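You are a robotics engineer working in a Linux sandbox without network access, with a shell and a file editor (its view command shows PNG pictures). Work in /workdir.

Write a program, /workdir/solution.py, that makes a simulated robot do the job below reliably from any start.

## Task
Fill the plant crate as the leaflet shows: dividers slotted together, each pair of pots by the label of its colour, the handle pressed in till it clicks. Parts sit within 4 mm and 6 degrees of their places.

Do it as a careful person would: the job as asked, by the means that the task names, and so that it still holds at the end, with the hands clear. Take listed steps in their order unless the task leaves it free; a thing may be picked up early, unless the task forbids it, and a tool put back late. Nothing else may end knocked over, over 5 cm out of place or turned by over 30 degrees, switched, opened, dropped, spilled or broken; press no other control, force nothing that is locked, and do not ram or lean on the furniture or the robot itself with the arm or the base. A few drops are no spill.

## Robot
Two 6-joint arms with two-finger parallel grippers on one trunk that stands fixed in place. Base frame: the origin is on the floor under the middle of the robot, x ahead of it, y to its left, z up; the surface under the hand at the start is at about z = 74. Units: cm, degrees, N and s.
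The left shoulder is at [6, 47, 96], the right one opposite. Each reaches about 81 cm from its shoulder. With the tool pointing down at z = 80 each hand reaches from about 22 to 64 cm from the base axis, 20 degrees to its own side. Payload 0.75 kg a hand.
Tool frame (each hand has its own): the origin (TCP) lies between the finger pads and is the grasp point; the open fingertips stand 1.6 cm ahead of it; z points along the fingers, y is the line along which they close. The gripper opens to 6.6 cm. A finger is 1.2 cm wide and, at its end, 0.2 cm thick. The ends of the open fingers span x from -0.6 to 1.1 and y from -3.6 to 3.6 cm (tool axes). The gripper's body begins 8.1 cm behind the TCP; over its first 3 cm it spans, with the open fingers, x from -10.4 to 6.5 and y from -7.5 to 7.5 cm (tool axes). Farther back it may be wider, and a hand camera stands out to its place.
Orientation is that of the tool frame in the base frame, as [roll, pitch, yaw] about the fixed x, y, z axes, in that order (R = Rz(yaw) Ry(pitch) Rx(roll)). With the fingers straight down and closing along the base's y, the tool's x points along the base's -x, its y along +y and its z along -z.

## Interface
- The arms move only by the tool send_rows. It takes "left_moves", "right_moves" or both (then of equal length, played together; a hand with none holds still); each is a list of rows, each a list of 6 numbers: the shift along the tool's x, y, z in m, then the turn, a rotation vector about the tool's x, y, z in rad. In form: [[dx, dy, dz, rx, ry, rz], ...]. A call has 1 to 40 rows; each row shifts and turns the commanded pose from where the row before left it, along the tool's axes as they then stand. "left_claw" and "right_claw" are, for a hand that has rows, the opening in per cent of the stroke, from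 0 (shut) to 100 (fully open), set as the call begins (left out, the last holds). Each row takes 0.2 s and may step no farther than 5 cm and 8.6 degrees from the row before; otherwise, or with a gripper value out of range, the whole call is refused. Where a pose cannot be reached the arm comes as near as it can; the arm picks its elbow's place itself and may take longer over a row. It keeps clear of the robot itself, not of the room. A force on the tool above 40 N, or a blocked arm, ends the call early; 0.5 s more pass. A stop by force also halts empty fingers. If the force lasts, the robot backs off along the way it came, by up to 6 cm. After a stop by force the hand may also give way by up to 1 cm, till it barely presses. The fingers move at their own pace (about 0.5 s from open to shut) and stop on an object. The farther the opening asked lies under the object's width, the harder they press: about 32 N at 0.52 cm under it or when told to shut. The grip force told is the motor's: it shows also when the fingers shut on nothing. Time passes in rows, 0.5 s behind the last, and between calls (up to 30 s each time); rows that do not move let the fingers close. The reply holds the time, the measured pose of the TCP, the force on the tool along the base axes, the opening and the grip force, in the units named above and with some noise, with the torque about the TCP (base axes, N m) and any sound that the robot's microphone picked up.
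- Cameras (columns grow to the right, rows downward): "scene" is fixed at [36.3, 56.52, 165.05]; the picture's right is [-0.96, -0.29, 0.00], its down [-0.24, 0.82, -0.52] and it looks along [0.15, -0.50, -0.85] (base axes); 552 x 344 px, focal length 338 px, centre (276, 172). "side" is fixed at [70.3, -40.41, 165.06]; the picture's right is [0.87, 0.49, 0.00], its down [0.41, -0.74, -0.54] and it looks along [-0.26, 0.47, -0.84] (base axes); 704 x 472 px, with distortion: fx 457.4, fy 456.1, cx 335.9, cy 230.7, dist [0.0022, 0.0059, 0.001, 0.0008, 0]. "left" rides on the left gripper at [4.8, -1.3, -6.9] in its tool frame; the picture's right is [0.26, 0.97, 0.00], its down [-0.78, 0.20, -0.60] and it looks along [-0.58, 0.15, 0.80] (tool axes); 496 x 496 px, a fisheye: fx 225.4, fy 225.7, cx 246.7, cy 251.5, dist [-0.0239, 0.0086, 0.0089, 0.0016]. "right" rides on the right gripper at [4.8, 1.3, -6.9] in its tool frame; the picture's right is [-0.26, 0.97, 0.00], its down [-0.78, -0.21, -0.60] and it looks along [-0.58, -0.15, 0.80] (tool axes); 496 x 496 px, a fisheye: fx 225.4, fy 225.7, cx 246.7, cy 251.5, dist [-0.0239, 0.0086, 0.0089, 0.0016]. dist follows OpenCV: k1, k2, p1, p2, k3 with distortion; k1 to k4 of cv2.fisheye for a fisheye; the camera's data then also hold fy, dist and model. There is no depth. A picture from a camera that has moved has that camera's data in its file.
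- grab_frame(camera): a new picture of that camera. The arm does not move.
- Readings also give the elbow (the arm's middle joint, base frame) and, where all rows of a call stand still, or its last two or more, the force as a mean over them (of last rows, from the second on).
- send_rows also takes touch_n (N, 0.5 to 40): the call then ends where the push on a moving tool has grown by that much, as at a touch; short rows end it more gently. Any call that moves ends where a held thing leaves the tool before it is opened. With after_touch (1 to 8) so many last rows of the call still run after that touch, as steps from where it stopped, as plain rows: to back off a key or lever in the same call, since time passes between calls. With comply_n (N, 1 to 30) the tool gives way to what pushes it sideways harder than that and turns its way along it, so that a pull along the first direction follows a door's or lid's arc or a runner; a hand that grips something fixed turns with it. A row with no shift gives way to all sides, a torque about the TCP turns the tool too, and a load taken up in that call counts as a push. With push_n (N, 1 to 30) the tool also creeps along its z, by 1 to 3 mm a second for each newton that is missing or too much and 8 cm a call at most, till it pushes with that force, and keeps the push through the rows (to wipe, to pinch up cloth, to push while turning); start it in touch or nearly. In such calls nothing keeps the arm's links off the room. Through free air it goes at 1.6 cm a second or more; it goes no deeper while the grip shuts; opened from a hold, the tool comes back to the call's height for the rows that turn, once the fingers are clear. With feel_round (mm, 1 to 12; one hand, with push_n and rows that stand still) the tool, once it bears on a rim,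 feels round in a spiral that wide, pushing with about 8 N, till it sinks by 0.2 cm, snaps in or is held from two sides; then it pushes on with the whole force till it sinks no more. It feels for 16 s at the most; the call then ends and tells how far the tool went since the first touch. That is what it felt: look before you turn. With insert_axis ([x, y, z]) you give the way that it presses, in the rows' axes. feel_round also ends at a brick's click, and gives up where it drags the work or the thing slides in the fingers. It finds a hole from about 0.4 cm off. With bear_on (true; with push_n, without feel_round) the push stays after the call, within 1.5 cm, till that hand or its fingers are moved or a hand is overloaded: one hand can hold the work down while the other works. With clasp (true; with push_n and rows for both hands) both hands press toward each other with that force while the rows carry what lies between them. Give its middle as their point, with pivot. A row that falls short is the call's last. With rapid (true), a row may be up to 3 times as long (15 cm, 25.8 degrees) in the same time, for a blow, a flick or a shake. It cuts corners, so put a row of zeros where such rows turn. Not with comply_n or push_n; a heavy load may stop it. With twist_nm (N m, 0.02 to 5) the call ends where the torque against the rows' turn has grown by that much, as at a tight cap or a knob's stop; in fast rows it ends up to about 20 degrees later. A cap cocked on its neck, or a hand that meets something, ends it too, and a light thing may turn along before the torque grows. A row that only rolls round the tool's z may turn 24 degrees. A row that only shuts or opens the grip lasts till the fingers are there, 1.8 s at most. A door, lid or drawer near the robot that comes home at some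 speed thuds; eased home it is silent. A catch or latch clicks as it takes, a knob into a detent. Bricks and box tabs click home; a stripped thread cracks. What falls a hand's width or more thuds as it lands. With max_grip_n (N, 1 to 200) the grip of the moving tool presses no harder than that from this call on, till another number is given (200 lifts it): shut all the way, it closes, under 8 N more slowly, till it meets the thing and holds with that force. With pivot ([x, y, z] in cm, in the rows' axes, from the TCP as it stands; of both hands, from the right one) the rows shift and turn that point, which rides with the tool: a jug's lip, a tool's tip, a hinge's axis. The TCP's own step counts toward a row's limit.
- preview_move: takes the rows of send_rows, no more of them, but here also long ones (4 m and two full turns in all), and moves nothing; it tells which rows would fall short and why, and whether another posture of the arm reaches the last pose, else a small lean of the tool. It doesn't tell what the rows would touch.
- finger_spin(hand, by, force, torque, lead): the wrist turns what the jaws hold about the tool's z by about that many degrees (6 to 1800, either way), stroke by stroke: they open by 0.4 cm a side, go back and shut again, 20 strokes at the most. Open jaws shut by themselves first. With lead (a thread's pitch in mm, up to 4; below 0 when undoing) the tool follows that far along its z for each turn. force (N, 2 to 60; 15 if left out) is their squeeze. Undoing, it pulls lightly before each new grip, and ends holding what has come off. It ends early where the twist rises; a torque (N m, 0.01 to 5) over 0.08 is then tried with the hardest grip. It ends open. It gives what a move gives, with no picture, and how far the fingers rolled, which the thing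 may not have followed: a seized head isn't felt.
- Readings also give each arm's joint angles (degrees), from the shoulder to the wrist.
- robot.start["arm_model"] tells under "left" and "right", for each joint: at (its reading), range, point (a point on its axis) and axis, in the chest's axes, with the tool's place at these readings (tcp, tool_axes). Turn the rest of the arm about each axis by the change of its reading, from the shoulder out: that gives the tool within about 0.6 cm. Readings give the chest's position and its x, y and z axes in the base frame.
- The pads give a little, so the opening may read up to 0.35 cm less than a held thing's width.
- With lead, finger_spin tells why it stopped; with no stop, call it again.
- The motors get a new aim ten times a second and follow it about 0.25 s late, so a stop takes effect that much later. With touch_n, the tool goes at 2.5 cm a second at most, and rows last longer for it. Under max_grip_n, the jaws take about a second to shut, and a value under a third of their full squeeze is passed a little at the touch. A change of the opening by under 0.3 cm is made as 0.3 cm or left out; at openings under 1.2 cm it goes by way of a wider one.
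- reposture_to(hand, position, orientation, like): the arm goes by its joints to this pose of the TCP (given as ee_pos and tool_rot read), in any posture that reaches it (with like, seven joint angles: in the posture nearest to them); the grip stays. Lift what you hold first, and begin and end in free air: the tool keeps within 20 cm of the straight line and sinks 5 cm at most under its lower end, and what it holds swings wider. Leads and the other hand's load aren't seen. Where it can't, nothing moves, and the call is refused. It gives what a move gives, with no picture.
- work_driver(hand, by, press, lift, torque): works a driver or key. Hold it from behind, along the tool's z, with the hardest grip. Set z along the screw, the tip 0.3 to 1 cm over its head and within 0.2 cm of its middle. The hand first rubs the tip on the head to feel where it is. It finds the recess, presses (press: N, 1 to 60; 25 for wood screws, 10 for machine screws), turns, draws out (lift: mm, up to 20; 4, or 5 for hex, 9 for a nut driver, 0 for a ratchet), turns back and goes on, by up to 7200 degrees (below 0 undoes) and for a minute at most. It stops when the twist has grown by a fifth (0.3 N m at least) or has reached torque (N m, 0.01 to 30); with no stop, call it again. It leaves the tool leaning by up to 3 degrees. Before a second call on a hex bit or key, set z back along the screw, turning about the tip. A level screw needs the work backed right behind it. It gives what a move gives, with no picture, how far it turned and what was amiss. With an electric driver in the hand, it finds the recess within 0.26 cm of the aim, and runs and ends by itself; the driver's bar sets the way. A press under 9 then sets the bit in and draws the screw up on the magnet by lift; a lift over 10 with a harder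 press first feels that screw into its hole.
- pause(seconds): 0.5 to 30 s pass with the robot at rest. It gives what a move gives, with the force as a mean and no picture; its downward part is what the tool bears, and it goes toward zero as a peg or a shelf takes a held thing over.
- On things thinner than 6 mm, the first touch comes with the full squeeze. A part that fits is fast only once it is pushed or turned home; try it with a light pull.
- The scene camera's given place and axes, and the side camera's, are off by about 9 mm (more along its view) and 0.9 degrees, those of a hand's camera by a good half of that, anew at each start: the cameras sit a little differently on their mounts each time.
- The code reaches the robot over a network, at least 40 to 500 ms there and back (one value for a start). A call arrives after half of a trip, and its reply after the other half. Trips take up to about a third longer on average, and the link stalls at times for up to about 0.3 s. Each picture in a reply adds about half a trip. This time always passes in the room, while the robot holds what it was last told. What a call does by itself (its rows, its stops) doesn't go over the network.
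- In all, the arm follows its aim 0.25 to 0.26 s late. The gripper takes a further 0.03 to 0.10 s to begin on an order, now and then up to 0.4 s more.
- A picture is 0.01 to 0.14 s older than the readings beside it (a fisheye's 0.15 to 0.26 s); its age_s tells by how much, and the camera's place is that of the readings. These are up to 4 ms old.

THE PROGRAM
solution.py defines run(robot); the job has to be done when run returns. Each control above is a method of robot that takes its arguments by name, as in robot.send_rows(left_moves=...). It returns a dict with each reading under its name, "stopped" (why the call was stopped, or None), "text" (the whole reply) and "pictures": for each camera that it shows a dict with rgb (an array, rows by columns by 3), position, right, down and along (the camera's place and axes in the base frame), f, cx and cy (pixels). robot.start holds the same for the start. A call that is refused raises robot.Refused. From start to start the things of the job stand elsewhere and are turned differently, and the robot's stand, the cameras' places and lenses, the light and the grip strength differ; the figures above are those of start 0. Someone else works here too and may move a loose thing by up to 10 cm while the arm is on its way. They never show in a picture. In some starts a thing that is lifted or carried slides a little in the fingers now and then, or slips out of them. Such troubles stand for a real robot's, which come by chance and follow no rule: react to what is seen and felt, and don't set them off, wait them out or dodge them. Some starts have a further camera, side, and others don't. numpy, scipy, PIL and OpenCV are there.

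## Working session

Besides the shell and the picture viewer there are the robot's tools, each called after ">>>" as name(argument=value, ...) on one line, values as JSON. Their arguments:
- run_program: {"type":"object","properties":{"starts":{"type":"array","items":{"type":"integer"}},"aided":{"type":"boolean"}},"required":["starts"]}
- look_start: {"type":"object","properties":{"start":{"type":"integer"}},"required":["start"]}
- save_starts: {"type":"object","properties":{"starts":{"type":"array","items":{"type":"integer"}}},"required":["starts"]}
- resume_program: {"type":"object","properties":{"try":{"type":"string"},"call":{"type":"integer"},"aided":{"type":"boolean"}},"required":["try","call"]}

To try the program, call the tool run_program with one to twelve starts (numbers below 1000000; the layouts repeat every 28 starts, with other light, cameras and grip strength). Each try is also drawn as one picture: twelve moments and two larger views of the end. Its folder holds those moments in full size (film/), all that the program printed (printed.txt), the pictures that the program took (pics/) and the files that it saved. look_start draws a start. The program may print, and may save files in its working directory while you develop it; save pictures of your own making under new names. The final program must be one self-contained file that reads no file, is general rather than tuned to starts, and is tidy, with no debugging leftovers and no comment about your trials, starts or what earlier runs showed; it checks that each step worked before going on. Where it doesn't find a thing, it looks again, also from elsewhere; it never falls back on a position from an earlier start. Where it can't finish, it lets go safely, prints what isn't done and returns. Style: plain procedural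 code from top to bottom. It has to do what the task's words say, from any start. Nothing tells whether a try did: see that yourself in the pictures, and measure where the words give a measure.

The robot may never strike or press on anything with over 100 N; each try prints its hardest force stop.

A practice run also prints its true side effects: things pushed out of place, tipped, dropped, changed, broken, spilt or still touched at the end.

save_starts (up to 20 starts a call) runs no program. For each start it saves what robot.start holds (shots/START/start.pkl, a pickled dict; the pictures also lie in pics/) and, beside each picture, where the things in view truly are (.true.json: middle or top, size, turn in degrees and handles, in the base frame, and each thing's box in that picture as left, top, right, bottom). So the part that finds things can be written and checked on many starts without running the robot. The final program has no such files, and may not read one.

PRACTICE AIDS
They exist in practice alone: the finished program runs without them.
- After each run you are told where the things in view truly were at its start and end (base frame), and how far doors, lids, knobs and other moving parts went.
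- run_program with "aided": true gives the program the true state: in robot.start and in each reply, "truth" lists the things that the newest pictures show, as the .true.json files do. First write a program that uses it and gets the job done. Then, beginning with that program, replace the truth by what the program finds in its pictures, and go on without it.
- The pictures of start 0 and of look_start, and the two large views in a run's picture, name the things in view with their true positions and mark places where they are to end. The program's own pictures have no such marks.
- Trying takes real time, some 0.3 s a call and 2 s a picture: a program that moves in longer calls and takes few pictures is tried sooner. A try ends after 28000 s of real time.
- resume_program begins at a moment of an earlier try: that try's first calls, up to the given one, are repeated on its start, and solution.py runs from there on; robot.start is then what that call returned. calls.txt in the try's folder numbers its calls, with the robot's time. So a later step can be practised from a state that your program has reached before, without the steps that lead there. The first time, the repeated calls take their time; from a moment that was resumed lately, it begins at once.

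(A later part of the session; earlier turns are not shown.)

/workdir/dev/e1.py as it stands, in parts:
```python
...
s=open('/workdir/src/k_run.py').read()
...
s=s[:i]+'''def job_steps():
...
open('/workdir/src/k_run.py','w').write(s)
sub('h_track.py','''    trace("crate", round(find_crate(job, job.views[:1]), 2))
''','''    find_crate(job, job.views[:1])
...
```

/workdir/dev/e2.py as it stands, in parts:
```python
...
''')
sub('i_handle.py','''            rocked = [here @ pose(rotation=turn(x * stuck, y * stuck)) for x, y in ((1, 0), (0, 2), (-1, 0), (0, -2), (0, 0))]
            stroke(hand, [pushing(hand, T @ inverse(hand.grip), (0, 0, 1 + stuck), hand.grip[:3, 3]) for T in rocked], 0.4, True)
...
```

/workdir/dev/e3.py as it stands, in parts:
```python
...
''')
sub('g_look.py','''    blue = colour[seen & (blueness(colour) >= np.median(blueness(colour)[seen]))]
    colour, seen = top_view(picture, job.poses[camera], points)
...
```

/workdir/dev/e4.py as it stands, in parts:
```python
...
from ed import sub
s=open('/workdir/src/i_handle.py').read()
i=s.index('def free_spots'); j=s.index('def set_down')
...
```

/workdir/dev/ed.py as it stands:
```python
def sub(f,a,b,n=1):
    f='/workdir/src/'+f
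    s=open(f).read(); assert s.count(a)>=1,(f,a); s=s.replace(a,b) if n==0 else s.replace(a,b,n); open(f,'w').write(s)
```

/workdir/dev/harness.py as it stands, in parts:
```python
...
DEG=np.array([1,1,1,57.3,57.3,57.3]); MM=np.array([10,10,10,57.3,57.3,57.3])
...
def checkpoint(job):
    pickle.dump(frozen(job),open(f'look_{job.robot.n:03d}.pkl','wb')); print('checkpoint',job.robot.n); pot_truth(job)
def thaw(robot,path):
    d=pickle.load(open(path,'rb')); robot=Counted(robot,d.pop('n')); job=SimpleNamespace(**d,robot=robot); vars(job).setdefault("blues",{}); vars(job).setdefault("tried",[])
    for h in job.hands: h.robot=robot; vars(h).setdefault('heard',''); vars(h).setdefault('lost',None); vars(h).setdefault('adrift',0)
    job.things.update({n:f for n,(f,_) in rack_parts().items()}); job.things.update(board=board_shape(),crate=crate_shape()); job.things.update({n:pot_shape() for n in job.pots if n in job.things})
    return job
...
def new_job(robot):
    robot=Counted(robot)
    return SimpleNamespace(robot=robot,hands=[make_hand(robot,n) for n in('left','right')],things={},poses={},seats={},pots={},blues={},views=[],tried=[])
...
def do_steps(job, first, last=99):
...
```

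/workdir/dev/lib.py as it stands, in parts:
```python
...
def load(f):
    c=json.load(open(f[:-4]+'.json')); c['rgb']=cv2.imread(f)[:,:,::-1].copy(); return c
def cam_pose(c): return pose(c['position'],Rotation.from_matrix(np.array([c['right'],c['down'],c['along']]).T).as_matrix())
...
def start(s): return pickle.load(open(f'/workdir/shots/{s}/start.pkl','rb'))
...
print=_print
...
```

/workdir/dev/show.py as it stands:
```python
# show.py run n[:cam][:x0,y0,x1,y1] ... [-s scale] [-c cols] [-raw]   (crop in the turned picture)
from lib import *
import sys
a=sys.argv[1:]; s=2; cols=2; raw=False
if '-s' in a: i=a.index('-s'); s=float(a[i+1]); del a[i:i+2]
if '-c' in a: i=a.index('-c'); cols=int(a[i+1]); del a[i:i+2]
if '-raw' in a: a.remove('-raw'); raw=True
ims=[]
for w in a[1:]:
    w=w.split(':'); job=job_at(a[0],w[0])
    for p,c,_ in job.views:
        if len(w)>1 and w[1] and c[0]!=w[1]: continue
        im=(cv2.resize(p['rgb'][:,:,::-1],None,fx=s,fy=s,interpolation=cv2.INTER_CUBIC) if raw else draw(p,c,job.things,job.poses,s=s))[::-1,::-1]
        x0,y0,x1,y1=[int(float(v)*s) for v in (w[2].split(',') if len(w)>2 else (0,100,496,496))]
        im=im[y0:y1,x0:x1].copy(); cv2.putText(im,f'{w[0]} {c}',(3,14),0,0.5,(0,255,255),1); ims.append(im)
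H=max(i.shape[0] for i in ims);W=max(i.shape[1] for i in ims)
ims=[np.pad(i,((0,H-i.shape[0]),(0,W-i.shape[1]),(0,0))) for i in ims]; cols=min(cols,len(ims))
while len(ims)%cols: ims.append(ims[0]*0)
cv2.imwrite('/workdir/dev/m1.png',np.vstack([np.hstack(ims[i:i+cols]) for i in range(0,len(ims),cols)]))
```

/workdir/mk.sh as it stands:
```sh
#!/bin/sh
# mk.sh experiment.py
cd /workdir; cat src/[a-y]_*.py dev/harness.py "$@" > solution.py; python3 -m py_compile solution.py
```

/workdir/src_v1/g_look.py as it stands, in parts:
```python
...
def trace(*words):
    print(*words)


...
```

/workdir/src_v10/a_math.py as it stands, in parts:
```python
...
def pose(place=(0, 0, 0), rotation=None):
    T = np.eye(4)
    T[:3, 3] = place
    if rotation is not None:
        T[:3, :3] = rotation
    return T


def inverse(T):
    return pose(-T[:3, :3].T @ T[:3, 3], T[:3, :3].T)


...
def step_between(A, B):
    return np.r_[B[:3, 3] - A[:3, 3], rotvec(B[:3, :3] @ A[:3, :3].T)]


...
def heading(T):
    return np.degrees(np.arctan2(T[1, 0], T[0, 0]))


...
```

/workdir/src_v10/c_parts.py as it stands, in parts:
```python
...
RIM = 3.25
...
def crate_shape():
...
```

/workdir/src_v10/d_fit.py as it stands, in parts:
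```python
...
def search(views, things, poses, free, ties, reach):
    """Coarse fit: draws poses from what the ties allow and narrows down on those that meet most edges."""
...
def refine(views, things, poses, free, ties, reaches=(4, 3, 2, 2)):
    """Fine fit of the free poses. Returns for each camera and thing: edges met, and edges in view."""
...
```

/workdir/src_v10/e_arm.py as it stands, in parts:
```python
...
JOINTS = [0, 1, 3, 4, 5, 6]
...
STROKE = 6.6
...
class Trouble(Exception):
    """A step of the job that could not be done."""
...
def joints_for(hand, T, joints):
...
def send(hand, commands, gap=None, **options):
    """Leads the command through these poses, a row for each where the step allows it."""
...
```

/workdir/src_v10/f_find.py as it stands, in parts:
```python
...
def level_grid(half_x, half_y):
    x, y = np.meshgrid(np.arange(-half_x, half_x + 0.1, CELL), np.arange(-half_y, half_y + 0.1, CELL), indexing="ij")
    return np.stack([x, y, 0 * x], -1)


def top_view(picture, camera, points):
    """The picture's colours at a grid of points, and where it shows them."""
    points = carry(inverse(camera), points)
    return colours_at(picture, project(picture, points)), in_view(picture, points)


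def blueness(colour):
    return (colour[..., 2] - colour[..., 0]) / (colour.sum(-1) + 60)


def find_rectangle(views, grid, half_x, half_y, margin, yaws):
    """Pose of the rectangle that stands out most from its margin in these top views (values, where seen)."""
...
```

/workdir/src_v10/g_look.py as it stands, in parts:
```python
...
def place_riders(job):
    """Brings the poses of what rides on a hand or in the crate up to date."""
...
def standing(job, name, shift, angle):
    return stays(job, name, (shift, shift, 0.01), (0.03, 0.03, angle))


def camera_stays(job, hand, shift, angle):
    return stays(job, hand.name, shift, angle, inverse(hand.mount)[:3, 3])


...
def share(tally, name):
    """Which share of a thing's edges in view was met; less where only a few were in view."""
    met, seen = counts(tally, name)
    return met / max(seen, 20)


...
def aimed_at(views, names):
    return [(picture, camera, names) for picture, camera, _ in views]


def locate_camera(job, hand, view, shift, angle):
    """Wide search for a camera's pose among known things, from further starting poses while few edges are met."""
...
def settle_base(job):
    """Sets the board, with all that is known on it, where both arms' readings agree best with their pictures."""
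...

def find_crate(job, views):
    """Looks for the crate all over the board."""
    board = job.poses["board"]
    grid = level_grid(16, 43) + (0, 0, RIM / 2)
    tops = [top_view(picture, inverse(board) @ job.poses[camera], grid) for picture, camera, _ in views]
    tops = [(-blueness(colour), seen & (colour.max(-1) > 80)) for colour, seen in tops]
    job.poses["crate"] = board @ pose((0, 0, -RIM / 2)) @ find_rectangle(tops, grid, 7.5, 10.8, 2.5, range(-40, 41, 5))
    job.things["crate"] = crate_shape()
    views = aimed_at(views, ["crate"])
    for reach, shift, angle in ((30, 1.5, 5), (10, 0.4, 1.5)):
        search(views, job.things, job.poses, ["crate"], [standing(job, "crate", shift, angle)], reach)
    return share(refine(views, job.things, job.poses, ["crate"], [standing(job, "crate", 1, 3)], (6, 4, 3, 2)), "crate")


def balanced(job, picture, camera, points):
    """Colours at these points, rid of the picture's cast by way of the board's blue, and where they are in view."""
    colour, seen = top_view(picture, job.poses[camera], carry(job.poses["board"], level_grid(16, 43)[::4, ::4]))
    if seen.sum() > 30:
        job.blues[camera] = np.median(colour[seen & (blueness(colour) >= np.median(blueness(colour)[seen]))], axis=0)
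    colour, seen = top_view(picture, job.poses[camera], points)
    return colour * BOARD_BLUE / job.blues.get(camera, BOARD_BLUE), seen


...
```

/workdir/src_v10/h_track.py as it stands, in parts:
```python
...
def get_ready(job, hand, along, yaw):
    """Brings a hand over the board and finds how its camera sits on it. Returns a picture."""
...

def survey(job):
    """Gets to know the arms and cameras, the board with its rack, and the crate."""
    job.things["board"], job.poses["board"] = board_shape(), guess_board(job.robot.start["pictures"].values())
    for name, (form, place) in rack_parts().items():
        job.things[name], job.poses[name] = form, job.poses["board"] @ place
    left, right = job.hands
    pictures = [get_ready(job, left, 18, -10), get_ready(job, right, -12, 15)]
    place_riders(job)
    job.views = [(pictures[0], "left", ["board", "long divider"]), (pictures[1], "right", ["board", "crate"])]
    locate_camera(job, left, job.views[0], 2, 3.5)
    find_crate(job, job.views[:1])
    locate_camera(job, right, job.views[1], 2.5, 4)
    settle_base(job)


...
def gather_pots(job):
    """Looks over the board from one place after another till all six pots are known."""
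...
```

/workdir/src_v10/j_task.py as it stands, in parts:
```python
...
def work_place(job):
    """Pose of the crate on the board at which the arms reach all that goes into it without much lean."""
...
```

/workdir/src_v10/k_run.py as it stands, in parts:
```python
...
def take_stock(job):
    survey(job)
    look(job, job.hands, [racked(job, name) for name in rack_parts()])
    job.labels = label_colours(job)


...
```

```bash
cd /workdir/dev; cat > mock.py <<'EOF'
# replays the pictures of a final-build try through the source, as far as the order of the pictures holds
from lib import *
import sys
class Done(Exception): pass
class Mock:
    Refused=KeyError
    def __init__(s,run,st):
        d='/workdir/runs/'+run; s.start=start(st)
        for c in list(s.start['pictures']): s.start['pictures'][c]=load(f'{d}/pics/000_{c}.png')
        s.fs=[f for f in sorted(glob.glob(d+'/pics/*.png')) if not os.path.basename(f).startswith('000')]; s.k=0
        s.state={k:v for k,v in s.start.items() if k.startswith(('left_','right_'))}
    def grab_frame(s,camera):
        f=s.fs[s.k]
        if camera not in f.split('/')[-1]: raise Done(f'order differs at {f}')
        s.k+=1; return dict(pictures={camera:load(f)})
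    def send_rows(s,**a):
        name='left' if 'left_moves' in a else 'right'; hand=s.job.hands[name=='right']
        f=next(f for f in s.fs[s.k:] if name in f.split('/')[-1]); T=cam_pose(load(f))@inverse(hand.given_mount)
        s.state[name+'_ee_pos']=T[:3,3]; s.state[name+'_tool_rot']=Rotation.from_matrix(T[:3,:3]).as_euler('xyz',degrees=True)
        j=np.zeros(7); j[JOINTS]=np.degrees(joints_for(hand,T,hand.joints)); s.state[name+'_joint angles']=j
        if name+'_claw' in a: s.state[name+'_finger_gap']=a[name+'_claw']*STROKE/100
        return dict(s.state,stopped=None)
if __name__=='__main__':
    os.makedirs('/workdir/runs/900_start0',exist_ok=True); os.chdir('/workdir/runs/900_start0')
    m=Mock(sys.argv[1],int(sys.argv[2])); job=new_job(m); m.job=job
    import lib; lib.travel=lambda job,hand,stops,*a,**k: send(hand,[hand.command],k.get('gap')); lib.stroke=lambda hand,stops,*a,**k: send(hand,[hand.command],k.get('gap'))
    take_stock(job); print(job.poses['board'][:3,3],heading(job.poses['board']),job.poses['crate'][:3,3]); gather_pots(job); checkpoint(job)
    print(inverse(job.poses['board'])@work_place(job))
EOF
python3 mock.py 065_start320 320 2>&1 | cut -c1-220
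```

```text
left cal 0.77
right cal 0.92
locate left 0 0.89
locate right 0 0.74
  look 10 l:board 231/280 l:crate 51/247 l:long 286/307 l:handl 111/138 l:first 183/218 l:secon 192/219 l:label 34/66 l:label 33/45 r:board 15/106 r:crate 284/304 r:first 45/105 r:secon 0/12 r:label 5/8
label votes [[21.0, 0.0, 0.0], [0.0, 0.0, 0.0], [0.0, 0.0, 0.0]]
   CRATE? 28 89 [ 1.25  0.77  0.    0.    0.   -3.28]
  look 12 l:board 239/311 l:crate 33/89 l:label 112/137 l:label 124/138 l:label 124/137
label votes [[41.0, 0.0, 0.0], [0.0, 0.0, 21.0], [0.0, 14.0, 0.0]]
[41.34 10.85 75.19] -4.887840920528899 [45.85 11.08 75.18]
  pot? [-13.  11.] 0.31 0.95 [-13.39   9.67   2.19] 0.35 1.0
pot 1 [-13.39   9.67  -0.01] 1.0 [ 0. 11.  0.]
   CRATE? 29 135 [ 0.41 -0.2   0.   -0.   -0.    1.8 ]
  look 15 r:board 5/52 r:crate 28/137
  pot? [  2. -21.] 0.8 0.94 [  1.75 -21.1    2.2 ] 0.81 1.0
  pot? [ 14. -33.] 0.76 0.91 [ 13.42 -32.94   2.2 ] 0.93 1.0
  pot? [ -8. -41.] 0.74 1.0 [ -7.95 -40.6    2.2 ] 0.55 1.0
  pot? [ 13. -24.] 0.64 0.93 [ 11.26 -24.5    2.19] 0.93 1.0
  pot? [ -4. -12.] 0.63 0.35 [ -3.53 -11.47   2.02] 0.81 0.18
  pot? [-13. -23.] 0.61 0.84 [-13.91 -22.92   2.17] 0.1 1.0
pot 2 [  1.75 -21.1    0.  ] 1.0 [ 0.  0. 79.]
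pot 3 [ 13.42 -32.94   0.  ] 1.0 [86.  0.  0.]
pot 4 [ -7.95 -40.6   -0.  ] 1.0 [ 0.  0. 88.]
pot 5 [ 11.26 -24.5   -0.01] 1.0 [ 0. 82.  0.]
pot 6 [-13.91 -22.92  -0.03] 1.0 [68.  0.  0.]
checkpoint 15
[[ 1.   0.   0.  -8.5]
 [ 0.   1.   0.  -7. ]
 [ 0.   0.   1.   0. ]
 [ 0.   0.   0.   1. ]]
```

```bash
cd /workdir/dev; python3 show.py 900_0 10::0,0,496,496 -s 1.5; grep -h "^  look 10" ../runs/0[4-6]*/log.txt | awk '{for(i=3;i<NF;i+=2) if($i~/board|crate/){split($(i+1),a,"/"); printf "%s %.2f(%d) ",$i,a[1]/a[2],a[2]}; print ""}' > o1.txt; wc -l o1.txt; for k in 2 4 6 8; do sort -k$k -n o1.txt | head -4; echo; done
```

```text
270 o1.txt
l:board 0.50(8) l:crate 0.84(118) r:board 0.88(161) r:crate 0.86(211) 
l:board 0.55(11) l:crate 0.94(126) r:board 0.95(100) r:crate 0.84(205) 
l:board 0.56(27) l:crate 0.93(157) r:board 0.80(214) r:crate 0.87(218) 
l:board 0.60(10) l:crate 0.85(137) r:board 0.95(100) r:crate 0.82(216) 

l:board 0.63(92) 
l:board 0.65(98) 
l:board 0.66(121) 
l:board 0.67(82) 

l:board 0.63(92) 
l:board 0.65(98) 
l:board 0.66(121) 
l:board 0.67(82) 

l:board 0.63(92) 
l:board 0.65(98) 
l:board 0.66(121) 
l:board 0.67(82) 
```

View /workdir/dev/m1.png

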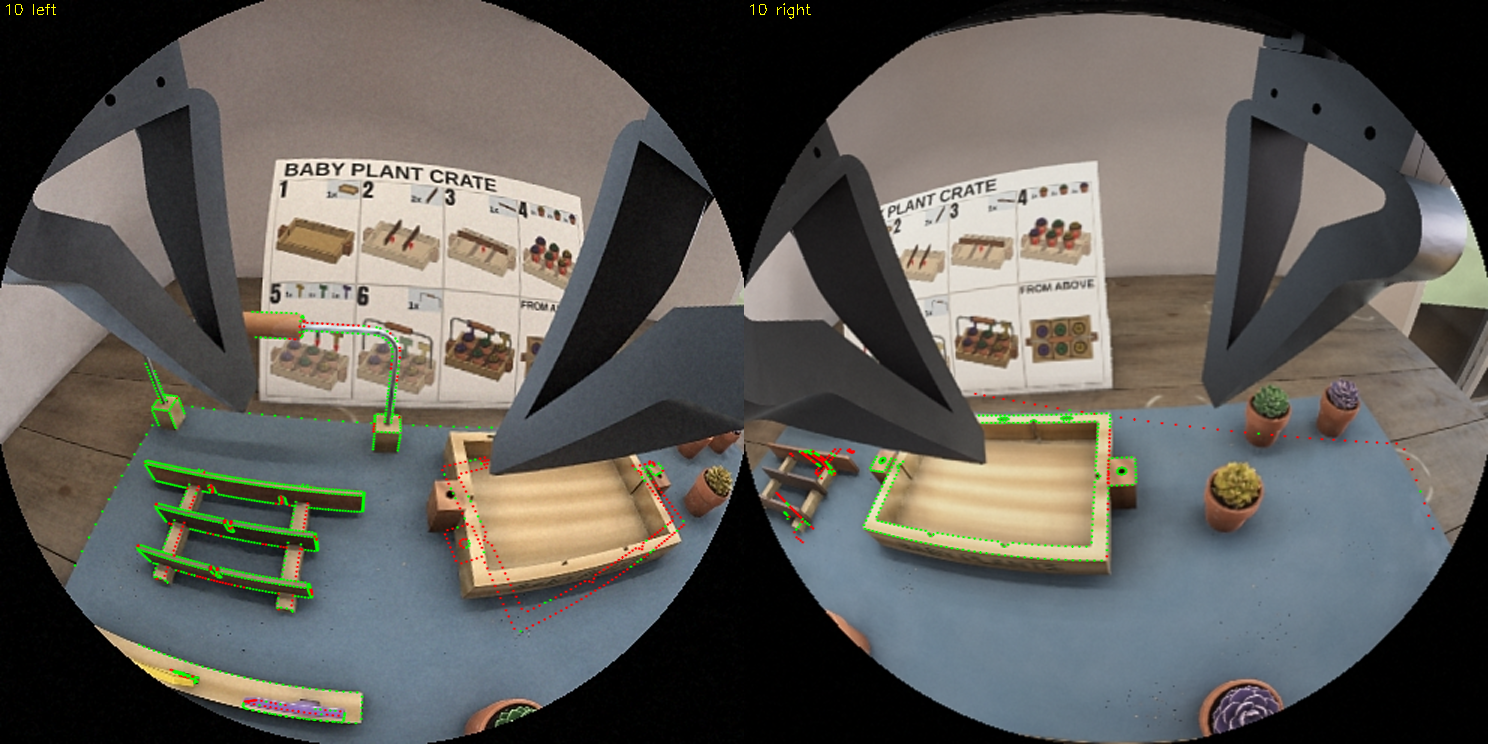

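```bash
cd /workdir/dev; cat > t_sv.py <<'EOF'
import glob,re,numpy as np
rows=[];low=[]
for f in sorted(glob.glob('/workdir/runs/0[3-6]*/log.txt')):
    t=open(f).read()
    m=re.search(r'locate left (\d+) ([\d.]+)\nlocate right (\d+) ([\d.]+)\n(?:.*\n)*?  look (\d+) (.*)',t)
    if not m: continue
    d={k:(int(a),int(b)) for k,a,b in re.findall(r'(\w:\w+) (\d+)/(\d+)',m[6])}
    g=lambda k:d.get(k,(0,0))[0]/max(d.get(k,(0,0))[1],20)
    rows.append((f.split('/')[-2],float(m[2]),float(m[4]),g('l:board'),g('l:crate'),g('r:board'),g('r:crate'),d.get('l:crate',(0,0))[1],d.get('r:board',(0,0))[1]))
    for n,l in re.findall(r'  look (\d+) (.*)',t):
        d={k:(int(a),int(b)) for k,a,b in re.findall(r'(\w:\w+) (\d+)/(\d+)',l)}
        for h in 'lr':
            a,b=np.add(d.get(h+':board',(0,0)),d.get(h+':crate',(0,0)))
            if b>50 and a<.5*b: low.append((f.split('/')[-2],n,h,d.get(h+':board'),d.get(h+':crate')))
print(len(rows))
for k,name in enumerate('locL locR lboard lcrate rboard rcrate nlc nrb'.split(),1):
    print(name,[(r[0],round(r[k],2)) for r in sorted(rows,key=lambda r:r[k])[:6]],np.median([r[k] for r in rows]))
print(len(low)); [print(l) for l in low[-50:]]
EOF
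python3 t_sv.py; cat t_survey.py | head -40
```

```text
56
locL [('048_start78', 0.67), ('050_start103', 0.67), ('054_start209', 0.68), ('059_start290', 0.72), ('047_start41', 0.75), ('063_start303', 0.79)] 0.86
locR [('059_start267', 0.64), ('048_start74', 0.66), ('048_start71', 0.68), ('048_start78', 0.69), ('051_start113', 0.74), ('047_start49', 0.75)] 0.82
lboard [('048_start78', 0.69), ('054_start209', 0.73), ('063_start303', 0.73), ('064_start303', 0.73), ('047_start41', 0.75), ('048_start67', 0.75)] 0.7819795889836432
lcrate [('048_start63', 0.58), ('059_start283', 0.63), ('059_start267', 0.68), ('056_start212', 0.75), ('048_start78', 0.75), ('050_start100', 0.79)] 0.8847561847561848
rboard [('051_start131', 0.52), ('050_start103', 0.53), ('051_start126', 0.54), ('050_start109', 0.57), ('064_start109', 0.58), ('047_start52', 0.6)] 0.6818181818181818
rcrate [('059_start267', 0.52), ('048_start71', 0.56), ('048_start78', 0.57), ('048_start74', 0.64), ('059_start279', 0.76), ('056_start240', 0.77)] 0.8669753086419754
nlc [('050_start87', 191), ('059_start283', 202), ('051_start126', 219), ('056_start212', 221), ('050_start100', 225), ('048_start71', 231)] 270.5
nrb [('051_start131', 81), ('050_start103', 86), ('064_start303', 106), ('066_start320', 109), ('063_start303', 110), ('048_start75', 126)] 167.0
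10
('048_start61', '78', 'l', (18, 56), None)
('048_start71', '80', 'r', (78, 104), (76, 222))
('050_start88', '142', 'r', (29, 188), (48, 141))
('050_start88', '147', 'r', (29, 189), (38, 130))
('050_start88', '152', 'r', (25, 192), (27, 138))
('050_start95', '66', 'l', (20, 56), None)
('054_start200', '69', 'l', (25, 55), None)
('056_start230', '153', 'r', (81, 162), (31, 70))
('056_start240', '149', 'r', (40, 131), None)
('059_start261', '65', 'l', (24, 56), None)
from lib import *
import lib,sys; lib.trace=lambda *a:0
trace=lambda *a:0
for s in map(int,sys.argv[1:]):
    B,out=pickle.load(open(f'../runs/012_start{s}/log.pkl','rb')); st=start(s); rb=SimpleNamespace(start=st); tr=truth(s); t0=time.time()
    job=SimpleNamespace(robot=rb,hands=[make_hand(rb,n) for n in('left','right')],seats={},pots={},things={'board':board_shape()},poses={'board':B})
    for h,o in zip(job.hands,out): h.read=o[2]; h.joints=joints_for(h,h.read,h.joints); h.mount=o[3]
    m=find_board(job,job.hands,[o[1] for o in out[:2]]); views=[(o[1],o[0]+' camera',None) for o in out[:2]]
    b=[t for t in tr if 'board' in t['name']][0]['centre']; Bt=pose((b[0],b[1],75.2)); toT=Bt@inverse(job.poses['board'])
    c=find_crate(job,views); ct=[t for t in tr if 'plant crate' in t['name']][0]['centre']
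    print(s,'board',round(m,2),step_between(Bt,job.poses['board'])*[1,1,1,57,57,57],'crate',round(c,2),(toT@job.poses['crate'])[:2,3]-ct[:2],round(heading(toT@job.poses['crate']),2),round(time.time()-t0,1))
    if len(sys.argv)==2: cv2.imwrite('m1.png',np.hstack([draw(p,c,job.things,job.poses,s=2)[:620][::-1,::-1] for p,c,_ in views]))
    for T,col in find_pots(job,views,6):
        p=carry(toT@T,(0,0,3.05)); t=min((t for t in tr if 'pup' in t['name']),key=lambda t:np.linalg.norm(p-t['centre'])); print('',t['name'][7:-4],round(np.linalg.norm(p-t['centre']),2),col.round().astype(int),end=';')
    print(round(time.time()-t0,1))
```

```bash
cd /workdir; cat src/d_fit.py; cat dev/ed.py
```

```text
# ---------------------------------------------------------------- fitting shapes to pictures


def camera_pose(picture):
    axes = np.transpose([picture["right"], picture["down"], picture["along"]])
    return pose(picture["position"], Rotation.from_matrix(axes).as_matrix())


def project(picture, points):
    """Pixels of points given in the camera's axes."""
    x, y, z = np.moveaxis(points, -1, 0)
    if picture.get("model") == "fisheye":
        radius = np.hypot(x, y) + 1e-9
        angle = np.arctan2(radius, z)
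        scale = angle * np.polyval(list(picture["dist"][::-1]) + [1], angle ** 2) / radius
    else:
        scale = 1 / np.maximum(z, 1e-3)
    return np.stack([picture["f"] * x * scale + picture["cx"],
                     picture.get("fy", picture["f"]) * y * scale + picture["cy"]], -1)


def in_view(picture, points):
    uv = project(picture, points)
    height, width = picture["rgb"].shape[:2]
    inside = (uv > 4).all(-1) & (uv[..., 0] < width - 5) & (uv[..., 1] < height - 5) & (points[..., 2] > 0)
    if picture.get("model") == "fisheye":
        inside &= np.hypot(uv[..., 0] - width / 2, uv[..., 1] - height / 2) < width / 2 - 8
    return inside


def colours_at(picture, uv):
    if "smooth" not in picture:
        picture["smooth"] = cv2.GaussianBlur(picture["rgb"].astype(np.float32), (0, 0), 0.7)
    grid = uv.astype(np.float32).reshape(len(uv), -1, 2)
    colour = cv2.remap(picture["smooth"], grid, None, cv2.INTER_CUBIC, borderMode=cv2.BORDER_REPLICATE)
    return colour.reshape(*uv.shape[:-1], 3)


def hidden(eye, points, things, poses, skin=0.04):
    """Which points lie behind a solid, shrunk by the skin, as seen from the eye."""
    behind = np.zeros(len(points), bool)
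    ways = unit(points - eye)
    for name, thing in things.items():
        to_middle = carry(poses[name], thing["middle"]) - eye
        near = np.flatnonzero(to_middle @ to_middle - (ways @ to_middle) ** 2 < (thing["size"] + 1) ** 2)
        if not len(near):
            continue
        back = inverse(poses[name])
        start = carry(back, eye)
        rays = carry(back, points[near]) - start
        for planes, _ in thing["solids"]:
            gap = -(planes[:, :3] @ start + planes[:, 3] + skin)
            if (gap > 0).all():
                continue
            slope = rays @ planes[:, :3].T
            at = gap / np.where(np.abs(slope) < 1e-9, 1e-9, slope)
            enter = np.where(slope < 0, at, 0).max(1)
            leave = np.where(slope >= 0, at, 1).min(1)
            behind[near] |= enter < np.minimum(leave, 1)
    return behind


def scan(picture, camera, name, things, poses, reach):
    """Edge strength across each visible edge sample of a thing, up to reach pixels to both sides."""
    edges = placed(poses[name], things[name]["edges"])
    points, tangent, inward, kind, radius, flare = np.hsplit(edges, (3, 6, 9, 10, 11))
    eye, back = poses[camera][:3, 3], inverse(poses[camera])
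    ray = points - eye
    aside = np.cross(tangent, ray)
    away = (flare * (tangent * ray).sum(1)[:, None] - np.abs(radius)) / np.linalg.norm(aside, axis=1)[:, None]
    out = away * np.cross(unit(aside), tangent) + np.sign(radius) * np.sqrt(np.maximum(1 - away ** 2, 0)) * unit(aside)
    points, inward, tangent = points + np.abs(radius) * out, inward - np.abs(radius) * out, tangent + flare * out
    keep = in_view(picture, carry(back, points)) & (np.abs(away[:, 0]) < 0.9)
    keep &= (kind[:, 0] != WARM) | (radius[:, 0] != 0) | ((unit(inward) * unit(ray)).sum(1) < 0.15)
    keep &= np.linalg.norm(np.cross(tangent, unit(points - eye)), axis=1) > 0.2
    keep[keep] = ~hidden(eye, points[keep], things, poses)
    if not keep.any():
        return None
    points, tangent, inward, kind = points[keep], tangent[keep], inward[keep], kind[keep].astype(int)
    uv = project(picture, carry(back, points))
    rate = np.stack([project(picture, carry(back, points + d)) - uv for d in np.eye(3) * 1e-3], -1) * 1e3
    along = unit(np.einsum("nij,nj->ni", rate, tangent))
    across = np.c_[-along[:, 1], along[:, 0]]
    rate = np.einsum("ni,nij->nj", across, rate)
    side = np.where((rate * inward).sum(1) < 0, -1, 1)[:, None]
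    across, rate = across * side, rate * side
    offsets = np.arange(-2 * reach - 2, 2 * reach + 3) / 2
    lanes = uv[:, None] + offsets[:, None] * across[:, None]
    colour = sum(colours_at(picture, lanes + k * along[:, None]) for k in (-0.8, 0, 0.8)) / 3
    strength = edge_strength(kind, colour[:, 2:] - colour[:, :-2])
    level = (colour.mean((1, 2))[:, None] + 40) / 170
    return {"camera": camera, "name": name, "points": points, "rate": rate, "uv": uv, "across": across,
            "index": np.flatnonzero(keep), "strength": np.maximum(strength, 0) / level}


def nearest_edges(strength):
    """Offset in pixels and trust of the likeliest edge on each scan line."""
    middle = strength.shape[1] // 2
    inner = strength[:, 1:-1]
    peak = (inner >= strength[:, :-2]) & (inner > strength[:, 2:]) & (inner > 3)
    far = (np.arange(1, strength.shape[1] - 1) - middle) / middle
    merit = peak * inner / (inner + 15) * np.exp(-1.5 * far ** 2)
    best = merit.argmax(1) + 1
    before, top, after = (strength[np.arange(len(best)), best + k] for k in (-1, 0, 1))
    shift = 0.5 * (before - after) / np.minimum(before - 2 * top + after, -1e-6)
    return (best + np.clip(shift, -1, 1) - middle) / 2, (merit.max(1) > 0) * top / (top + 10)


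def edge_jacobian(lines, poses, free):
    J = np.zeros((len(lines["points"]), 6 * len(free)))
    for name, sign in ((lines["name"], 1), (lines["camera"], -1)):
        if name in free:
            k = 6 * free.index(name)
            J[:, k:k + 6] += sign * np.c_[lines["rate"], np.cross(lines["points"] - poses[name][:3, 3], lines["rate"])]
    return J


def tie(a, b, expected, shift, angle, at=(0, 0, 0)):
    """Belief that b stands at the expected pose in a: spreads in cm and degrees, about a point or axes fixed in b."""
    spread = np.r_[np.broadcast_to(shift, 3), np.radians(np.broadcast_to(angle, 3))]
    at = pose(at) if np.ndim(at) == 1 else at
    return a, b, expected @ at, spread, at


def tie_equations(ties, poses, free):
    H, g = np.eye(6 * len(free)) * 1e-6, np.zeros(6 * len(free))
    for a, b, expected, spread, at in ties:
        A, B = poses[a] @ expected, poses[b] @ at
        to_own = np.kron(np.eye(2), A[:3, :3].T) / spread[:, None]
        J = np.zeros((6, 6 * len(free)))
        for name, sign in ((b, 1), (a, -1)):
            if name in free:
                k = 6 * free.index(name)
                lever = np.eye(6)
                lever[:3, 3:] = -skew(B[:3, 3] - poses[name][:3, 3])
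                J[:, k:k + 6] += sign * to_own @ lever
        H += J.T @ J
        g -= J.T @ (to_own @ step_between(A, B))
    return H, g


def scan_all(views, things, poses, reach):
    found = [scan(picture, camera, name, things, poses, reach) for picture, camera, names in views for name in names]
    return [lines for lines in found if lines is not None]


def apply_step(poses, free, step):
    for k, name in enumerate(free):
        poses[name] = nudge(poses[name], step[6 * k:6 * k + 6])


def search(views, things, poses, free, ties, reach):
    """Coarse fit: draws poses from what the ties allow and narrows down on those that meet most edges."""
    found = scan_all(views, things, poses, reach)
    if not found:
        return
    J = np.vstack([edge_jacobian(lines, poses, free) for lines in found])
    strength = np.vstack([lines["strength"] for lines in found])
    random = np.random.default_rng(0)
    pick = random.permutation(len(J))[:400]
    J, strength = J[pick], strength[pick] / (strength[pick] + 12)
    H, g = tie_equations(ties, poses, free)
    expected = np.linalg.solve(H, g)
    mean, cov = expected, np.linalg.inv(H)
    rows, last = np.arange(len(J)), strength.shape[1] - 1
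    for blur in np.geomspace(max(1.0, reach / 6), 0.7, 7):
        merit = gaussian_filter1d(strength, 2 * blur, axis=1, mode="constant")
        merit[:, [0, -1]] = 0
        steps = random.multivariate_normal(mean, cov, 1500, check_valid="ignore")
        column = np.clip(np.rint(2 * steps @ J.T).astype(int) + last // 2, 0, last)
        score = merit[rows, column].mean(1)
        doubt = np.einsum("ni,ij,nj->n", steps - expected, H, steps - expected)
        best = steps[np.argsort(0.002 * doubt * score.max() - score)[:40]]
        mean, cov = best.mean(0), 1.5 * np.cov(best.T) + 0.02 * cov
    apply_step(poses, free, best[:10].mean(0))


def refine(views, things, poses, free, ties, reaches=(4, 3, 2, 2)):
    """Fine fit of the free poses. Returns for each camera and thing: edges met, and edges in view."""
    tally = {}
    for reach in reaches:
        found = scan_all(views, things, poses, reach)
        if not found:
            break
        J = np.vstack([edge_jacobian(lines, poses, free) for lines in found])
        offset, trust = np.hstack([nearest_edges(lines["strength"]) for lines in found])
        H, g = tie_equations(ties, poses, free)
        step = np.zeros(len(g))
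        for width in np.geomspace(reach / 2, 0.2 * reach + 0.1, 5):
            weight = trust / (1 + ((offset - J @ step) / width) ** 2) ** 2
            step = np.linalg.solve(H + J.T @ (weight[:, None] * J), g + J.T @ (weight * offset))
        apply_step(poses, free, step)
        met = (np.abs(offset - J @ step) < 0.9) & (trust > 0.3)
        for lines, part in zip(found, np.split(met, np.cumsum([len(lines["uv"]) for lines in found]))):
            tally[lines["camera"], lines["name"]] = (int(part.sum()), len(part))
    return tally

def sub(f,a,b,n=1):
    f='/workdir/src/'+f
    s=open(f).read(); assert s.count(a)>=1,(f,a); s=s.replace(a,b) if n==0 else s.replace(a,b,n); open(f,'w').write(s)
```

```bash
cd /workdir; cp -r src src_v11; cd dev; cat > e7.py <<'EOF'
from ed import sub
s=open('/workdir/src/g_look.py').read()
old=s[s.index('def find_crate(job, views):'):s.index('def balanced(')]
new='''def find_crate(job, views):
    """Looks for the crate all over the board, at one turn after another while few of its edges are met.
    Returns the share of them that is."""
    things, poses, board = job.things, job.poses, job.poses["board"]
    grid = level_grid(16, 43) + (0, 0, RIM / 2)
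    tops = [top_view(picture, inverse(board) @ poses[camera], grid) for picture, camera, _ in views]
    tops = [(-blueness(colour), seen & (colour.max(-1) > 80)) for colour, seen in tops]
    things["crate"], views, best = crate_shape(), aimed_at(views, ["crate"]), (-1, None)
    for yaws in (range(-40, 41, 5), [0], [10], [-10], [20], [-20], [30], [-30]):
        poses["crate"] = board @ pose((0, 0, -RIM / 2)) @ find_rectangle(tops, grid, 7.5, 10.8, 2.5, yaws)
        for reach, shift, angle in ((30, 1.5, 5), (10, 0.4, 1.5)):
            search(views, things, poses, ["crate"], [standing(job, "crate", shift, angle)], reach)
        met = share(refine(views, things, poses, ["crate"], [standing(job, "crate", 1, 3)], (6, 4, 3, 2)), "crate")
        trace("   crate try", yaws, round(met, 2))
        best = max(best, (met, poses["crate"]), key=lambda fit: fit[0])
        if met > 0.65:
            break
    poses["crate"] = best[1]
    return best[0]


'''
sub('g_look.py',old,new)
s=open('/workdir/src/i_handle.py').read() if 'def survey' in open('/workdir/src/i_handle.py').read() else None
f='i_handle.py' if s else 'h_track.py'
sub(f,'''    pictures = [get_ready(job, left, 18, -10), get_ready(job, right, -12, 15)]
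    place_riders(job)
    job.views = [(pictures[0], "left", ["board", "long divider"]), (pictures[1], "right", ["board", "crate"])]
    locate_camera(job, left, job.views[0], 2, 3.5)
    find_crate(job, job.views[:1])
    locate_camera(job, right, job.views[1], 2.5, 4)
    settle_base(job)
''','''    for places in (((18, -10), (-12, 15)), ((24, -25), (-17, 30)), ((15, 0), (-14, 0))):
        pictures = [get_ready(job, hand, *place) for hand, place in zip(job.hands, places)]
        place_riders(job)
        job.views = [(pictures[0], "left", ["board", "long divider"]), (pictures[1], "right", ["board", "crate"])]
        locate_camera(job, left, job.views[0], 2, 3.5)
        find_crate(job, job.views[:1])
        locate_camera(job, right, job.views[1], 2.5, 4)
        if views_agree(job):
            settle_base(job)
            return
    raise Trouble("the two cameras don't agree on the board and the crate")
''')
sub(f,'''def survey(job):''','''def views_agree(job):
    """Whether the last pictures of both hands show the board and the crate where they are thought to be."""
    ties = [camera_stays(job, hand, 0.3, 0.9) for hand in job.hands] + [standing(job, "crate", 0.4, 1.5)]
    tally = refine(aimed_at(job.views, ["board", "crate"]), job.things, job.poses, [tied[1] for tied in ties], ties)
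    trace("   agree", tally)
    return len(tally) == 4 and all(met > 0.4 * seen for met, seen in tally.values())


def survey(job):''')
EOF
python3 e7.py; python3 mock.py 065_start320 320 2>&1 | cut -c1-220; ls ../shots | tr '\n' ' '; echo; for d in ../runs/04[7-9]* ../runs/05* ../runs/06*; do n=${d##*start}; [ -d ../shots/$n ] || echo $n; done | sort -nu | tr '\n' ' '
```

```text
left cal 0.77
right cal 0.92
locate left 0 0.89
   crate try range(-40, 41, 5) 0.21
   crate try [0] 0.97
locate right 0 0.89
   agree {('left', 'board'): (235, 286), ('left', 'crate'): (252, 259), ('right', 'board'): (82, 109), ('right', 'crate'): (279, 298)}
  look 10 l:board 231/280 l:crate 254/261 l:long 287/306 l:handl 111/138 l:first 182/218 l:secon 195/218 l:label 35/66 l:label 33/45 r:board 77/110 r:crate 281/298 r:long 155/189 r:first 67/76 r:secon 136/175
label votes [[21.0, 0.0, 0.0], [0.0, 0.0, 0.0], [0.0, 0.0, 0.0]]
  look 12 l:board 242/310 l:crate 84/86 l:label 110/137 l:label 130/138 l:label 125/137
label votes [[41.0, 0.0, 0.0], [0.0, 0.0, 20.0], [0.0, 14.0, 0.0]]
[42.4   9.97 75.17] -0.7010762836086687 [46.92  9.84 75.16]
  pot? [-13.  11.] 0.31 0.95 [-13.39   9.67   2.19] 0.36 1.0
pot 1 [-13.38   9.67  -0.01] 1.0 [ 0. 11.  0.]
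  look 15 r:board 44/53 r:crate 142/155
  pot? [-13. -38.] 0.81 1.0 [-13.15 -37.35   2.2 ] 0.62 1.0
  pot? [ 12. -36.] 0.8 0.88 [ 10.26 -35.41   2.2 ] 0.95 1.0
  pot? [  8. -26.] 0.7 0.93 [ 10.35 -26.4    2.19] 0.95 1.0
  pot? [  2. -20.] 0.69 0.93 [  1.58 -20.57   2.21] 0.82 1.0
  pot? [-14. -19.] 0.65 0.83 [-14.49 -18.43   2.2 ] 0.11 1.0
pot 2 [-13.15 -37.35   0.  ] 1.0 [ 0.  0. 91.]
pot 3 [ 10.26 -35.41  -0.  ] 1.0 [92.  0.  0.]
pot 4 [ 10.35 -26.4   -0.01] 1.0 [ 0. 89.  0.]
pot 5 [  1.58 -20.57   0.01] 1.0 [ 0.  0. 84.]
pot 6 [-14.49 -18.43  -0.  ] 1.0 [76.  0.  0.]
checkpoint 15
[[ 0.99 -0.14 -0.   -3.5 ]
 [ 0.14  0.99 -0.   -8.5 ]
 [-0.   -0.    1.    0.  ]
 [ 0.    0.    0.    1.  ]]
0 1 10 11 12 13 14 15 16 17 18 19 2 20 21 22 23 24 25 26 27 3 320 4 5 6 7 8 9 
38 40 41 44 48 49 52 55 60 61 63 67 71 74 75 78 87 88 95 100 103 106 109 112 113 116 118 123 126 131 134 200 201 202 203 204 205 206 207 208 209 210 211 212 213 214 215 216 217 218 219 225 230 234 240 246 261 267 272 279 283 290 300 301 302 303 304 305 306 307 308 309 316 319 323 324 326 331 333 336 339 
```

>>> save_starts(starts=[63,71,74,78,103,109,126,131,209,212,267,283,290,303,316,319,323,324,326,331])

```text
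shots/63: start.pkl, pics/000_scene.true.json, pics/000_right.true.json, pics/000_left.true.json, pics/000_side.true.json
shots/71: start.pkl, pics/000_scene.true.json, pics/000_right.true.json, pics/000_left.true.json, pics/000_side.true.json
shots/74: start.pkl, pics/000_scene.true.json, pics/000_right.true.json, pics/000_left.true.json, pics/000_side.true.json
shots/78: start.pkl, pics/000_scene.true.json, pics/000_right.true.json, pics/000_left.true.json, pics/000_side.true.json
shots/103: start.pkl, pics/000_scene.true.json, pics/000_right.true.json, pics/000_left.true.json, pics/000_side.true.json
shots/109: start.pkl, pics/000_scene.true.json, pics/000_right.true.json, pics/000_left.true.json, pics/000_side.true.json
shots/126: start.pkl, pics/000_scene.true.json, pics/000_right.true.json, pics/000_left.true.json, pics/000_side.true.json
shots/131: start.pkl, pics/000_scene.true.json, pics/000_right.true.json, pics/000_left.true.json, pics/000_side.true.json
shots/209: start.pkl, pics/000_scene.true.json, pics/000_right.true.json, pics/000_left.true.json, pics/000_side.true.json
shots/212: start.pkl, pics/000_scene.true.json, pics/000_right.true.json, pics/000_left.true.json, pics/000_side.true.json
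shots/267: start.pkl, pics/000_scene.true.json, pics/000_right.true.json, pics/000_left.true.json, pics/000_side.true.json
shots/283: start.pkl, pics/000_scene.true.json, pics/000_right.true.json, pics/000_left.true.json, pics/000_side.true.json
shots/290: start.pkl, pics/000_scene.true.json, pics/000_right.true.json, pics/000_left.true.json, pics/000_side.true.json
shots/303: start.pkl, pics/000_scene.true.json, pics/000_right.true.json, pics/000_left.true.json, pics/000_side.true.json
shots/316: start.pkl, pics/000_scene.true.json, pics/000_right.true.json, pics/000_left.true.json, pics/000_side.true.json
shots/319: start.pkl, pics/000_scene.true.json, pics/000_right.true.json, pics/000_left.true.json, pics/000_side.true.json
shots/323: start.pkl, pics/000_scene.true.json, pics/000_right.true.json, pics/000_left.true.json, pics/000_side.true.json
shots/324: start.pkl, pics/000_scene.true.json, pics/000_right.true.json, pics/000_left.true.json, pics/000_side.true.json
shots/326: start.pkl, pics/000_scene.true.json, pics/000_right.true.json, pics/000_left.true.json, pics/000_side.true.json
shots/331: start.pkl, pics/000_scene.true.json, pics/000_right.true.json, pics/000_left.true.json, pics/000_side.true.json
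```

```bash
cd /workdir/dev; cmp ../solution.py final_064.py; nproc; cat > t_sv2.py <<'EOF'
from mock import *
import lib
lib.stroke=lambda hand,stops,*a,**k: send(hand,[hand.command],k.get('gap'))
out=[]
lib.trace=lambda *a,**k: out.append(a)
run=sys.argv[1]; st=int(run.split('start')[1]); m=Mock(run,st); job=new_job(m); m.job=job
try: survey(job); r='ok'
except Exception as e: r=repr(e)[:60]
ag=[a[1] for a in out if a[0]=='   agree']
print(run,r,[a[2] for a in out if a[0]=='   crate try'],[[round(a/b,2) for a,b in t.values()] for t in ag],round(heading(job.poses['board']),1))
EOF
for n in 63 71 74 78 103 109 126 131 209 212 267 283 290 303 316 319 323 324 326 331; do ls -d ../runs/0[4-6]*_start$n | while read d; do [ "$(head -2 $d/calls.txt | tail -1 | grep -c grab)" = 1 ] && [ -f $d/pics/002_left.png ] && basename $d; done; done | OMP_NUM_THREADS=1 xargs -P 4 -n1 python3 t_sv2.py 2>&1 | tail -40
```

```text
2
063_start303 ok [np.float64(0.81)] [[0.72, 0.9, 0.71, 0.95]] -1.3
062_start303 ok [np.float64(0.88)] [[0.73, 0.92, 0.67, 0.95]] -1.3
064_start109 ok [np.float64(0.76)] [[0.8, 0.8, 0.57, 0.83]] -0.1
064_start303 ok [np.float64(0.9)] [[0.73, 0.92, 0.66, 0.96]] -1.3
065_start319 ok [np.float64(0.74)] [[0.75, 0.75, 0.73, 0.81]] -0.3
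065_start323 ok [np.float64(0.83)] [[0.8, 0.85, 0.85, 0.85]] 0.5
065_start326 ok [np.float64(0.83)] [[0.87, 0.83, 0.81, 0.78]] 1.5
065_start324 ok [np.float64(0.88)] [[0.8, 0.93, 0.66, 0.88]] 0.7
065_start331 ok [np.float64(0.82)] [[0.79, 0.82, 0.72, 0.79]] -1.3
```

```bash
cd /workdir/dev; ls ../runs/048_start71/pics | head -12 | tr '\n' ' '; ls ../runs/059_start267/pics 2>/dev/null| head -12 | tr '\n' ' '; echo; for d in ../runs/0[2-6]*; do n=${d##*start}; [ -d ../shots/$n ] && [ $(ls $d/pics 2>/dev/null | wc -l) -gt 20 ] && [ "$(head -2 $d/calls.txt | tail -1 | grep -c grab)" = 1 ] && basename $d; done > o2.txt; wc -l o2.txt; tail -45 o2.txt | OMP_NUM_THREADS=1 timeout 550 xargs -P 2 -n1 python3 t_sv2.py 2>&1 | sed 's/np.float64//g' | tail -50
```

```text
13 o2.txt
Traceback (most recent call last):
  File "/workdir/dev/t_sv2.py", line 6, in <module>
    run=sys.argv[1]; st=int(run.split('start')[1]); m=Mock(run,st); job=new_job(m); m.job=job
                                                      ~~~~^^^^^^^^
  File "/workdir/dev/mock.py", line 9, in __init__
    for c in list(s.start['pictures']): s.start['pictures'][c]=load(f'{d}/pics/000_{c}.png')
                                                               ~~~~^^^^^^^^^^^^^^^^^^^^^^^^^
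  File "/workdir/dev/lib.py", line 5, in load
    c=json.load(open(f[:-4]+'.json')); c['rgb']=cv2.imread(f)[:,:,::-1].copy(); return c
                ~~~~^^^^^^^^^^^^^^^^
FileNotFoundError: [Errno 2] No such file or directory: '/workdir/runs/061_start267/pics/000_scene.json'
062_start303 ok [(0.88)] [[0.73, 0.92, 0.67, 0.95]] -1.3
063_start303 ok [(0.81)] [[0.72, 0.9, 0.71, 0.95]] -1.3
064_start109 ok [(0.76)] [[0.8, 0.8, 0.57, 0.83]] -0.1
064_start303 ok [(0.9)] [[0.73, 0.92, 0.66, 0.96]] -1.3
065_start316 ok [(0.95)] [[0.77, 0.96, 0.67, 0.85]] 0.9
065_start319 ok [(0.74)] [[0.75, 0.75, 0.73, 0.81]] -0.3
065_start323 ok [(0.83)] [[0.8, 0.85, 0.85, 0.85]] 0.5
065_start320 ok [(0.21), (0.97)] [[0.82, 0.97, 0.75, 0.94]] -0.7
065_start324 ok [(0.88)] [[0.8, 0.93, 0.66, 0.88]] 0.7
065_start326 ok [(0.83)] [[0.87, 0.83, 0.81, 0.78]] 1.5
065_start331 ok [(0.82)] [[0.79, 0.82, 0.72, 0.79]] -1.3
066_start320 ok [(0.97)] [[0.85, 0.97, 0.76, 0.96]] -0.7ls: cannot access '../runs/048_start71/pics': No such file or directory
```

```bash
cd /workdir/dev; cat > t_sv3.py <<'EOF'
from lib import *
import lib
out=[]; lib.trace=lambda *a,**k: out.append(a)
for f in sorted(glob.glob('/workdir/runs/0[4-6]*/look_010.pkl')):
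    run=f.split('/')[-2]
    try: job=thaw(SimpleNamespace(start=None,Refused=None),f)
    except Exception as e: print(run,e); continue
    if len(job.views)<2: continue
    C=job.poses['crate']; out.clear(); find_crate(job,job.views[:1]); d=step_between(C,job.poses['crate'])*DEG; ok=views_agree(job)
    tr=[round(float(a[2]),2) for a in out if a[0]=='   crate try']; ag=[round(a/b,2) for a,b in out[-1][1].values()]
    if len(tr)>1 or min(ag)<.58 or np.abs(d).max()>.6 or not ok: print(run,ok,tr,ag,d)
print('done',len(glob.glob('/workdir/runs/0[4-6]*/look_010.pkl')))
EOF
OMP_NUM_THREADS=1 timeout 550 python3 t_sv3.py; df -h /workdir | tail -1
```

```text
048_start63 True [0.58, 0.58, 0.57, 0.58, 0.19, 0.58, 0.19, 0.11] [0.73, 0.58, 0.72, 0.85] [-0.    0.01  0.    0.    0.    0.13]
048_start71 True [0.8] [0.81, 0.81, 0.68, 0.55] [-0.    0.    0.01 -0.02  0.   -0.02]
050_start109 True [0.88] [0.82, 0.88, 0.56, 0.81] [-0.    0.    0.01 -0.02 -0.    0.02]
051_start131 True [0.92] [0.78, 0.91, 0.54, 0.8] [-0.    0.    0.    0.   -0.    0.01]
059_start267 True [0.68] [0.8, 0.67, 0.68, 0.51] [ 0.    0.01  0.01  0.01 -0.   -0.01]
059_start283 True [0.63, 0.63, 0.62, 0.62, 0.16, 0.63, 0.17, 0.09] [0.74, 0.63, 0.87, 0.9] [-0.01 -0.    0.   -0.01  0.    0.03]
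064_start109 True [0.89] [0.82, 0.88, 0.57, 0.83] [-0.    0.    0.01 -0.02  0.    0.02]
done 66
/dev/vda        252G   16G   66G  20% /
```

```bash
cd /workdir; cat > dev/xx.py <<'EOF'
_agree=views_agree; _n=[0]
def views_agree(job):
    _n[0]+=1; ok=_agree(job); trace('forced',_n[0],ok)
    return ok and _n[0]>2
def run(robot):
    do_steps(new_job(robot), 0, 4)
EOF
./mk.sh dev/xx.py
```

```text
(no output)
```

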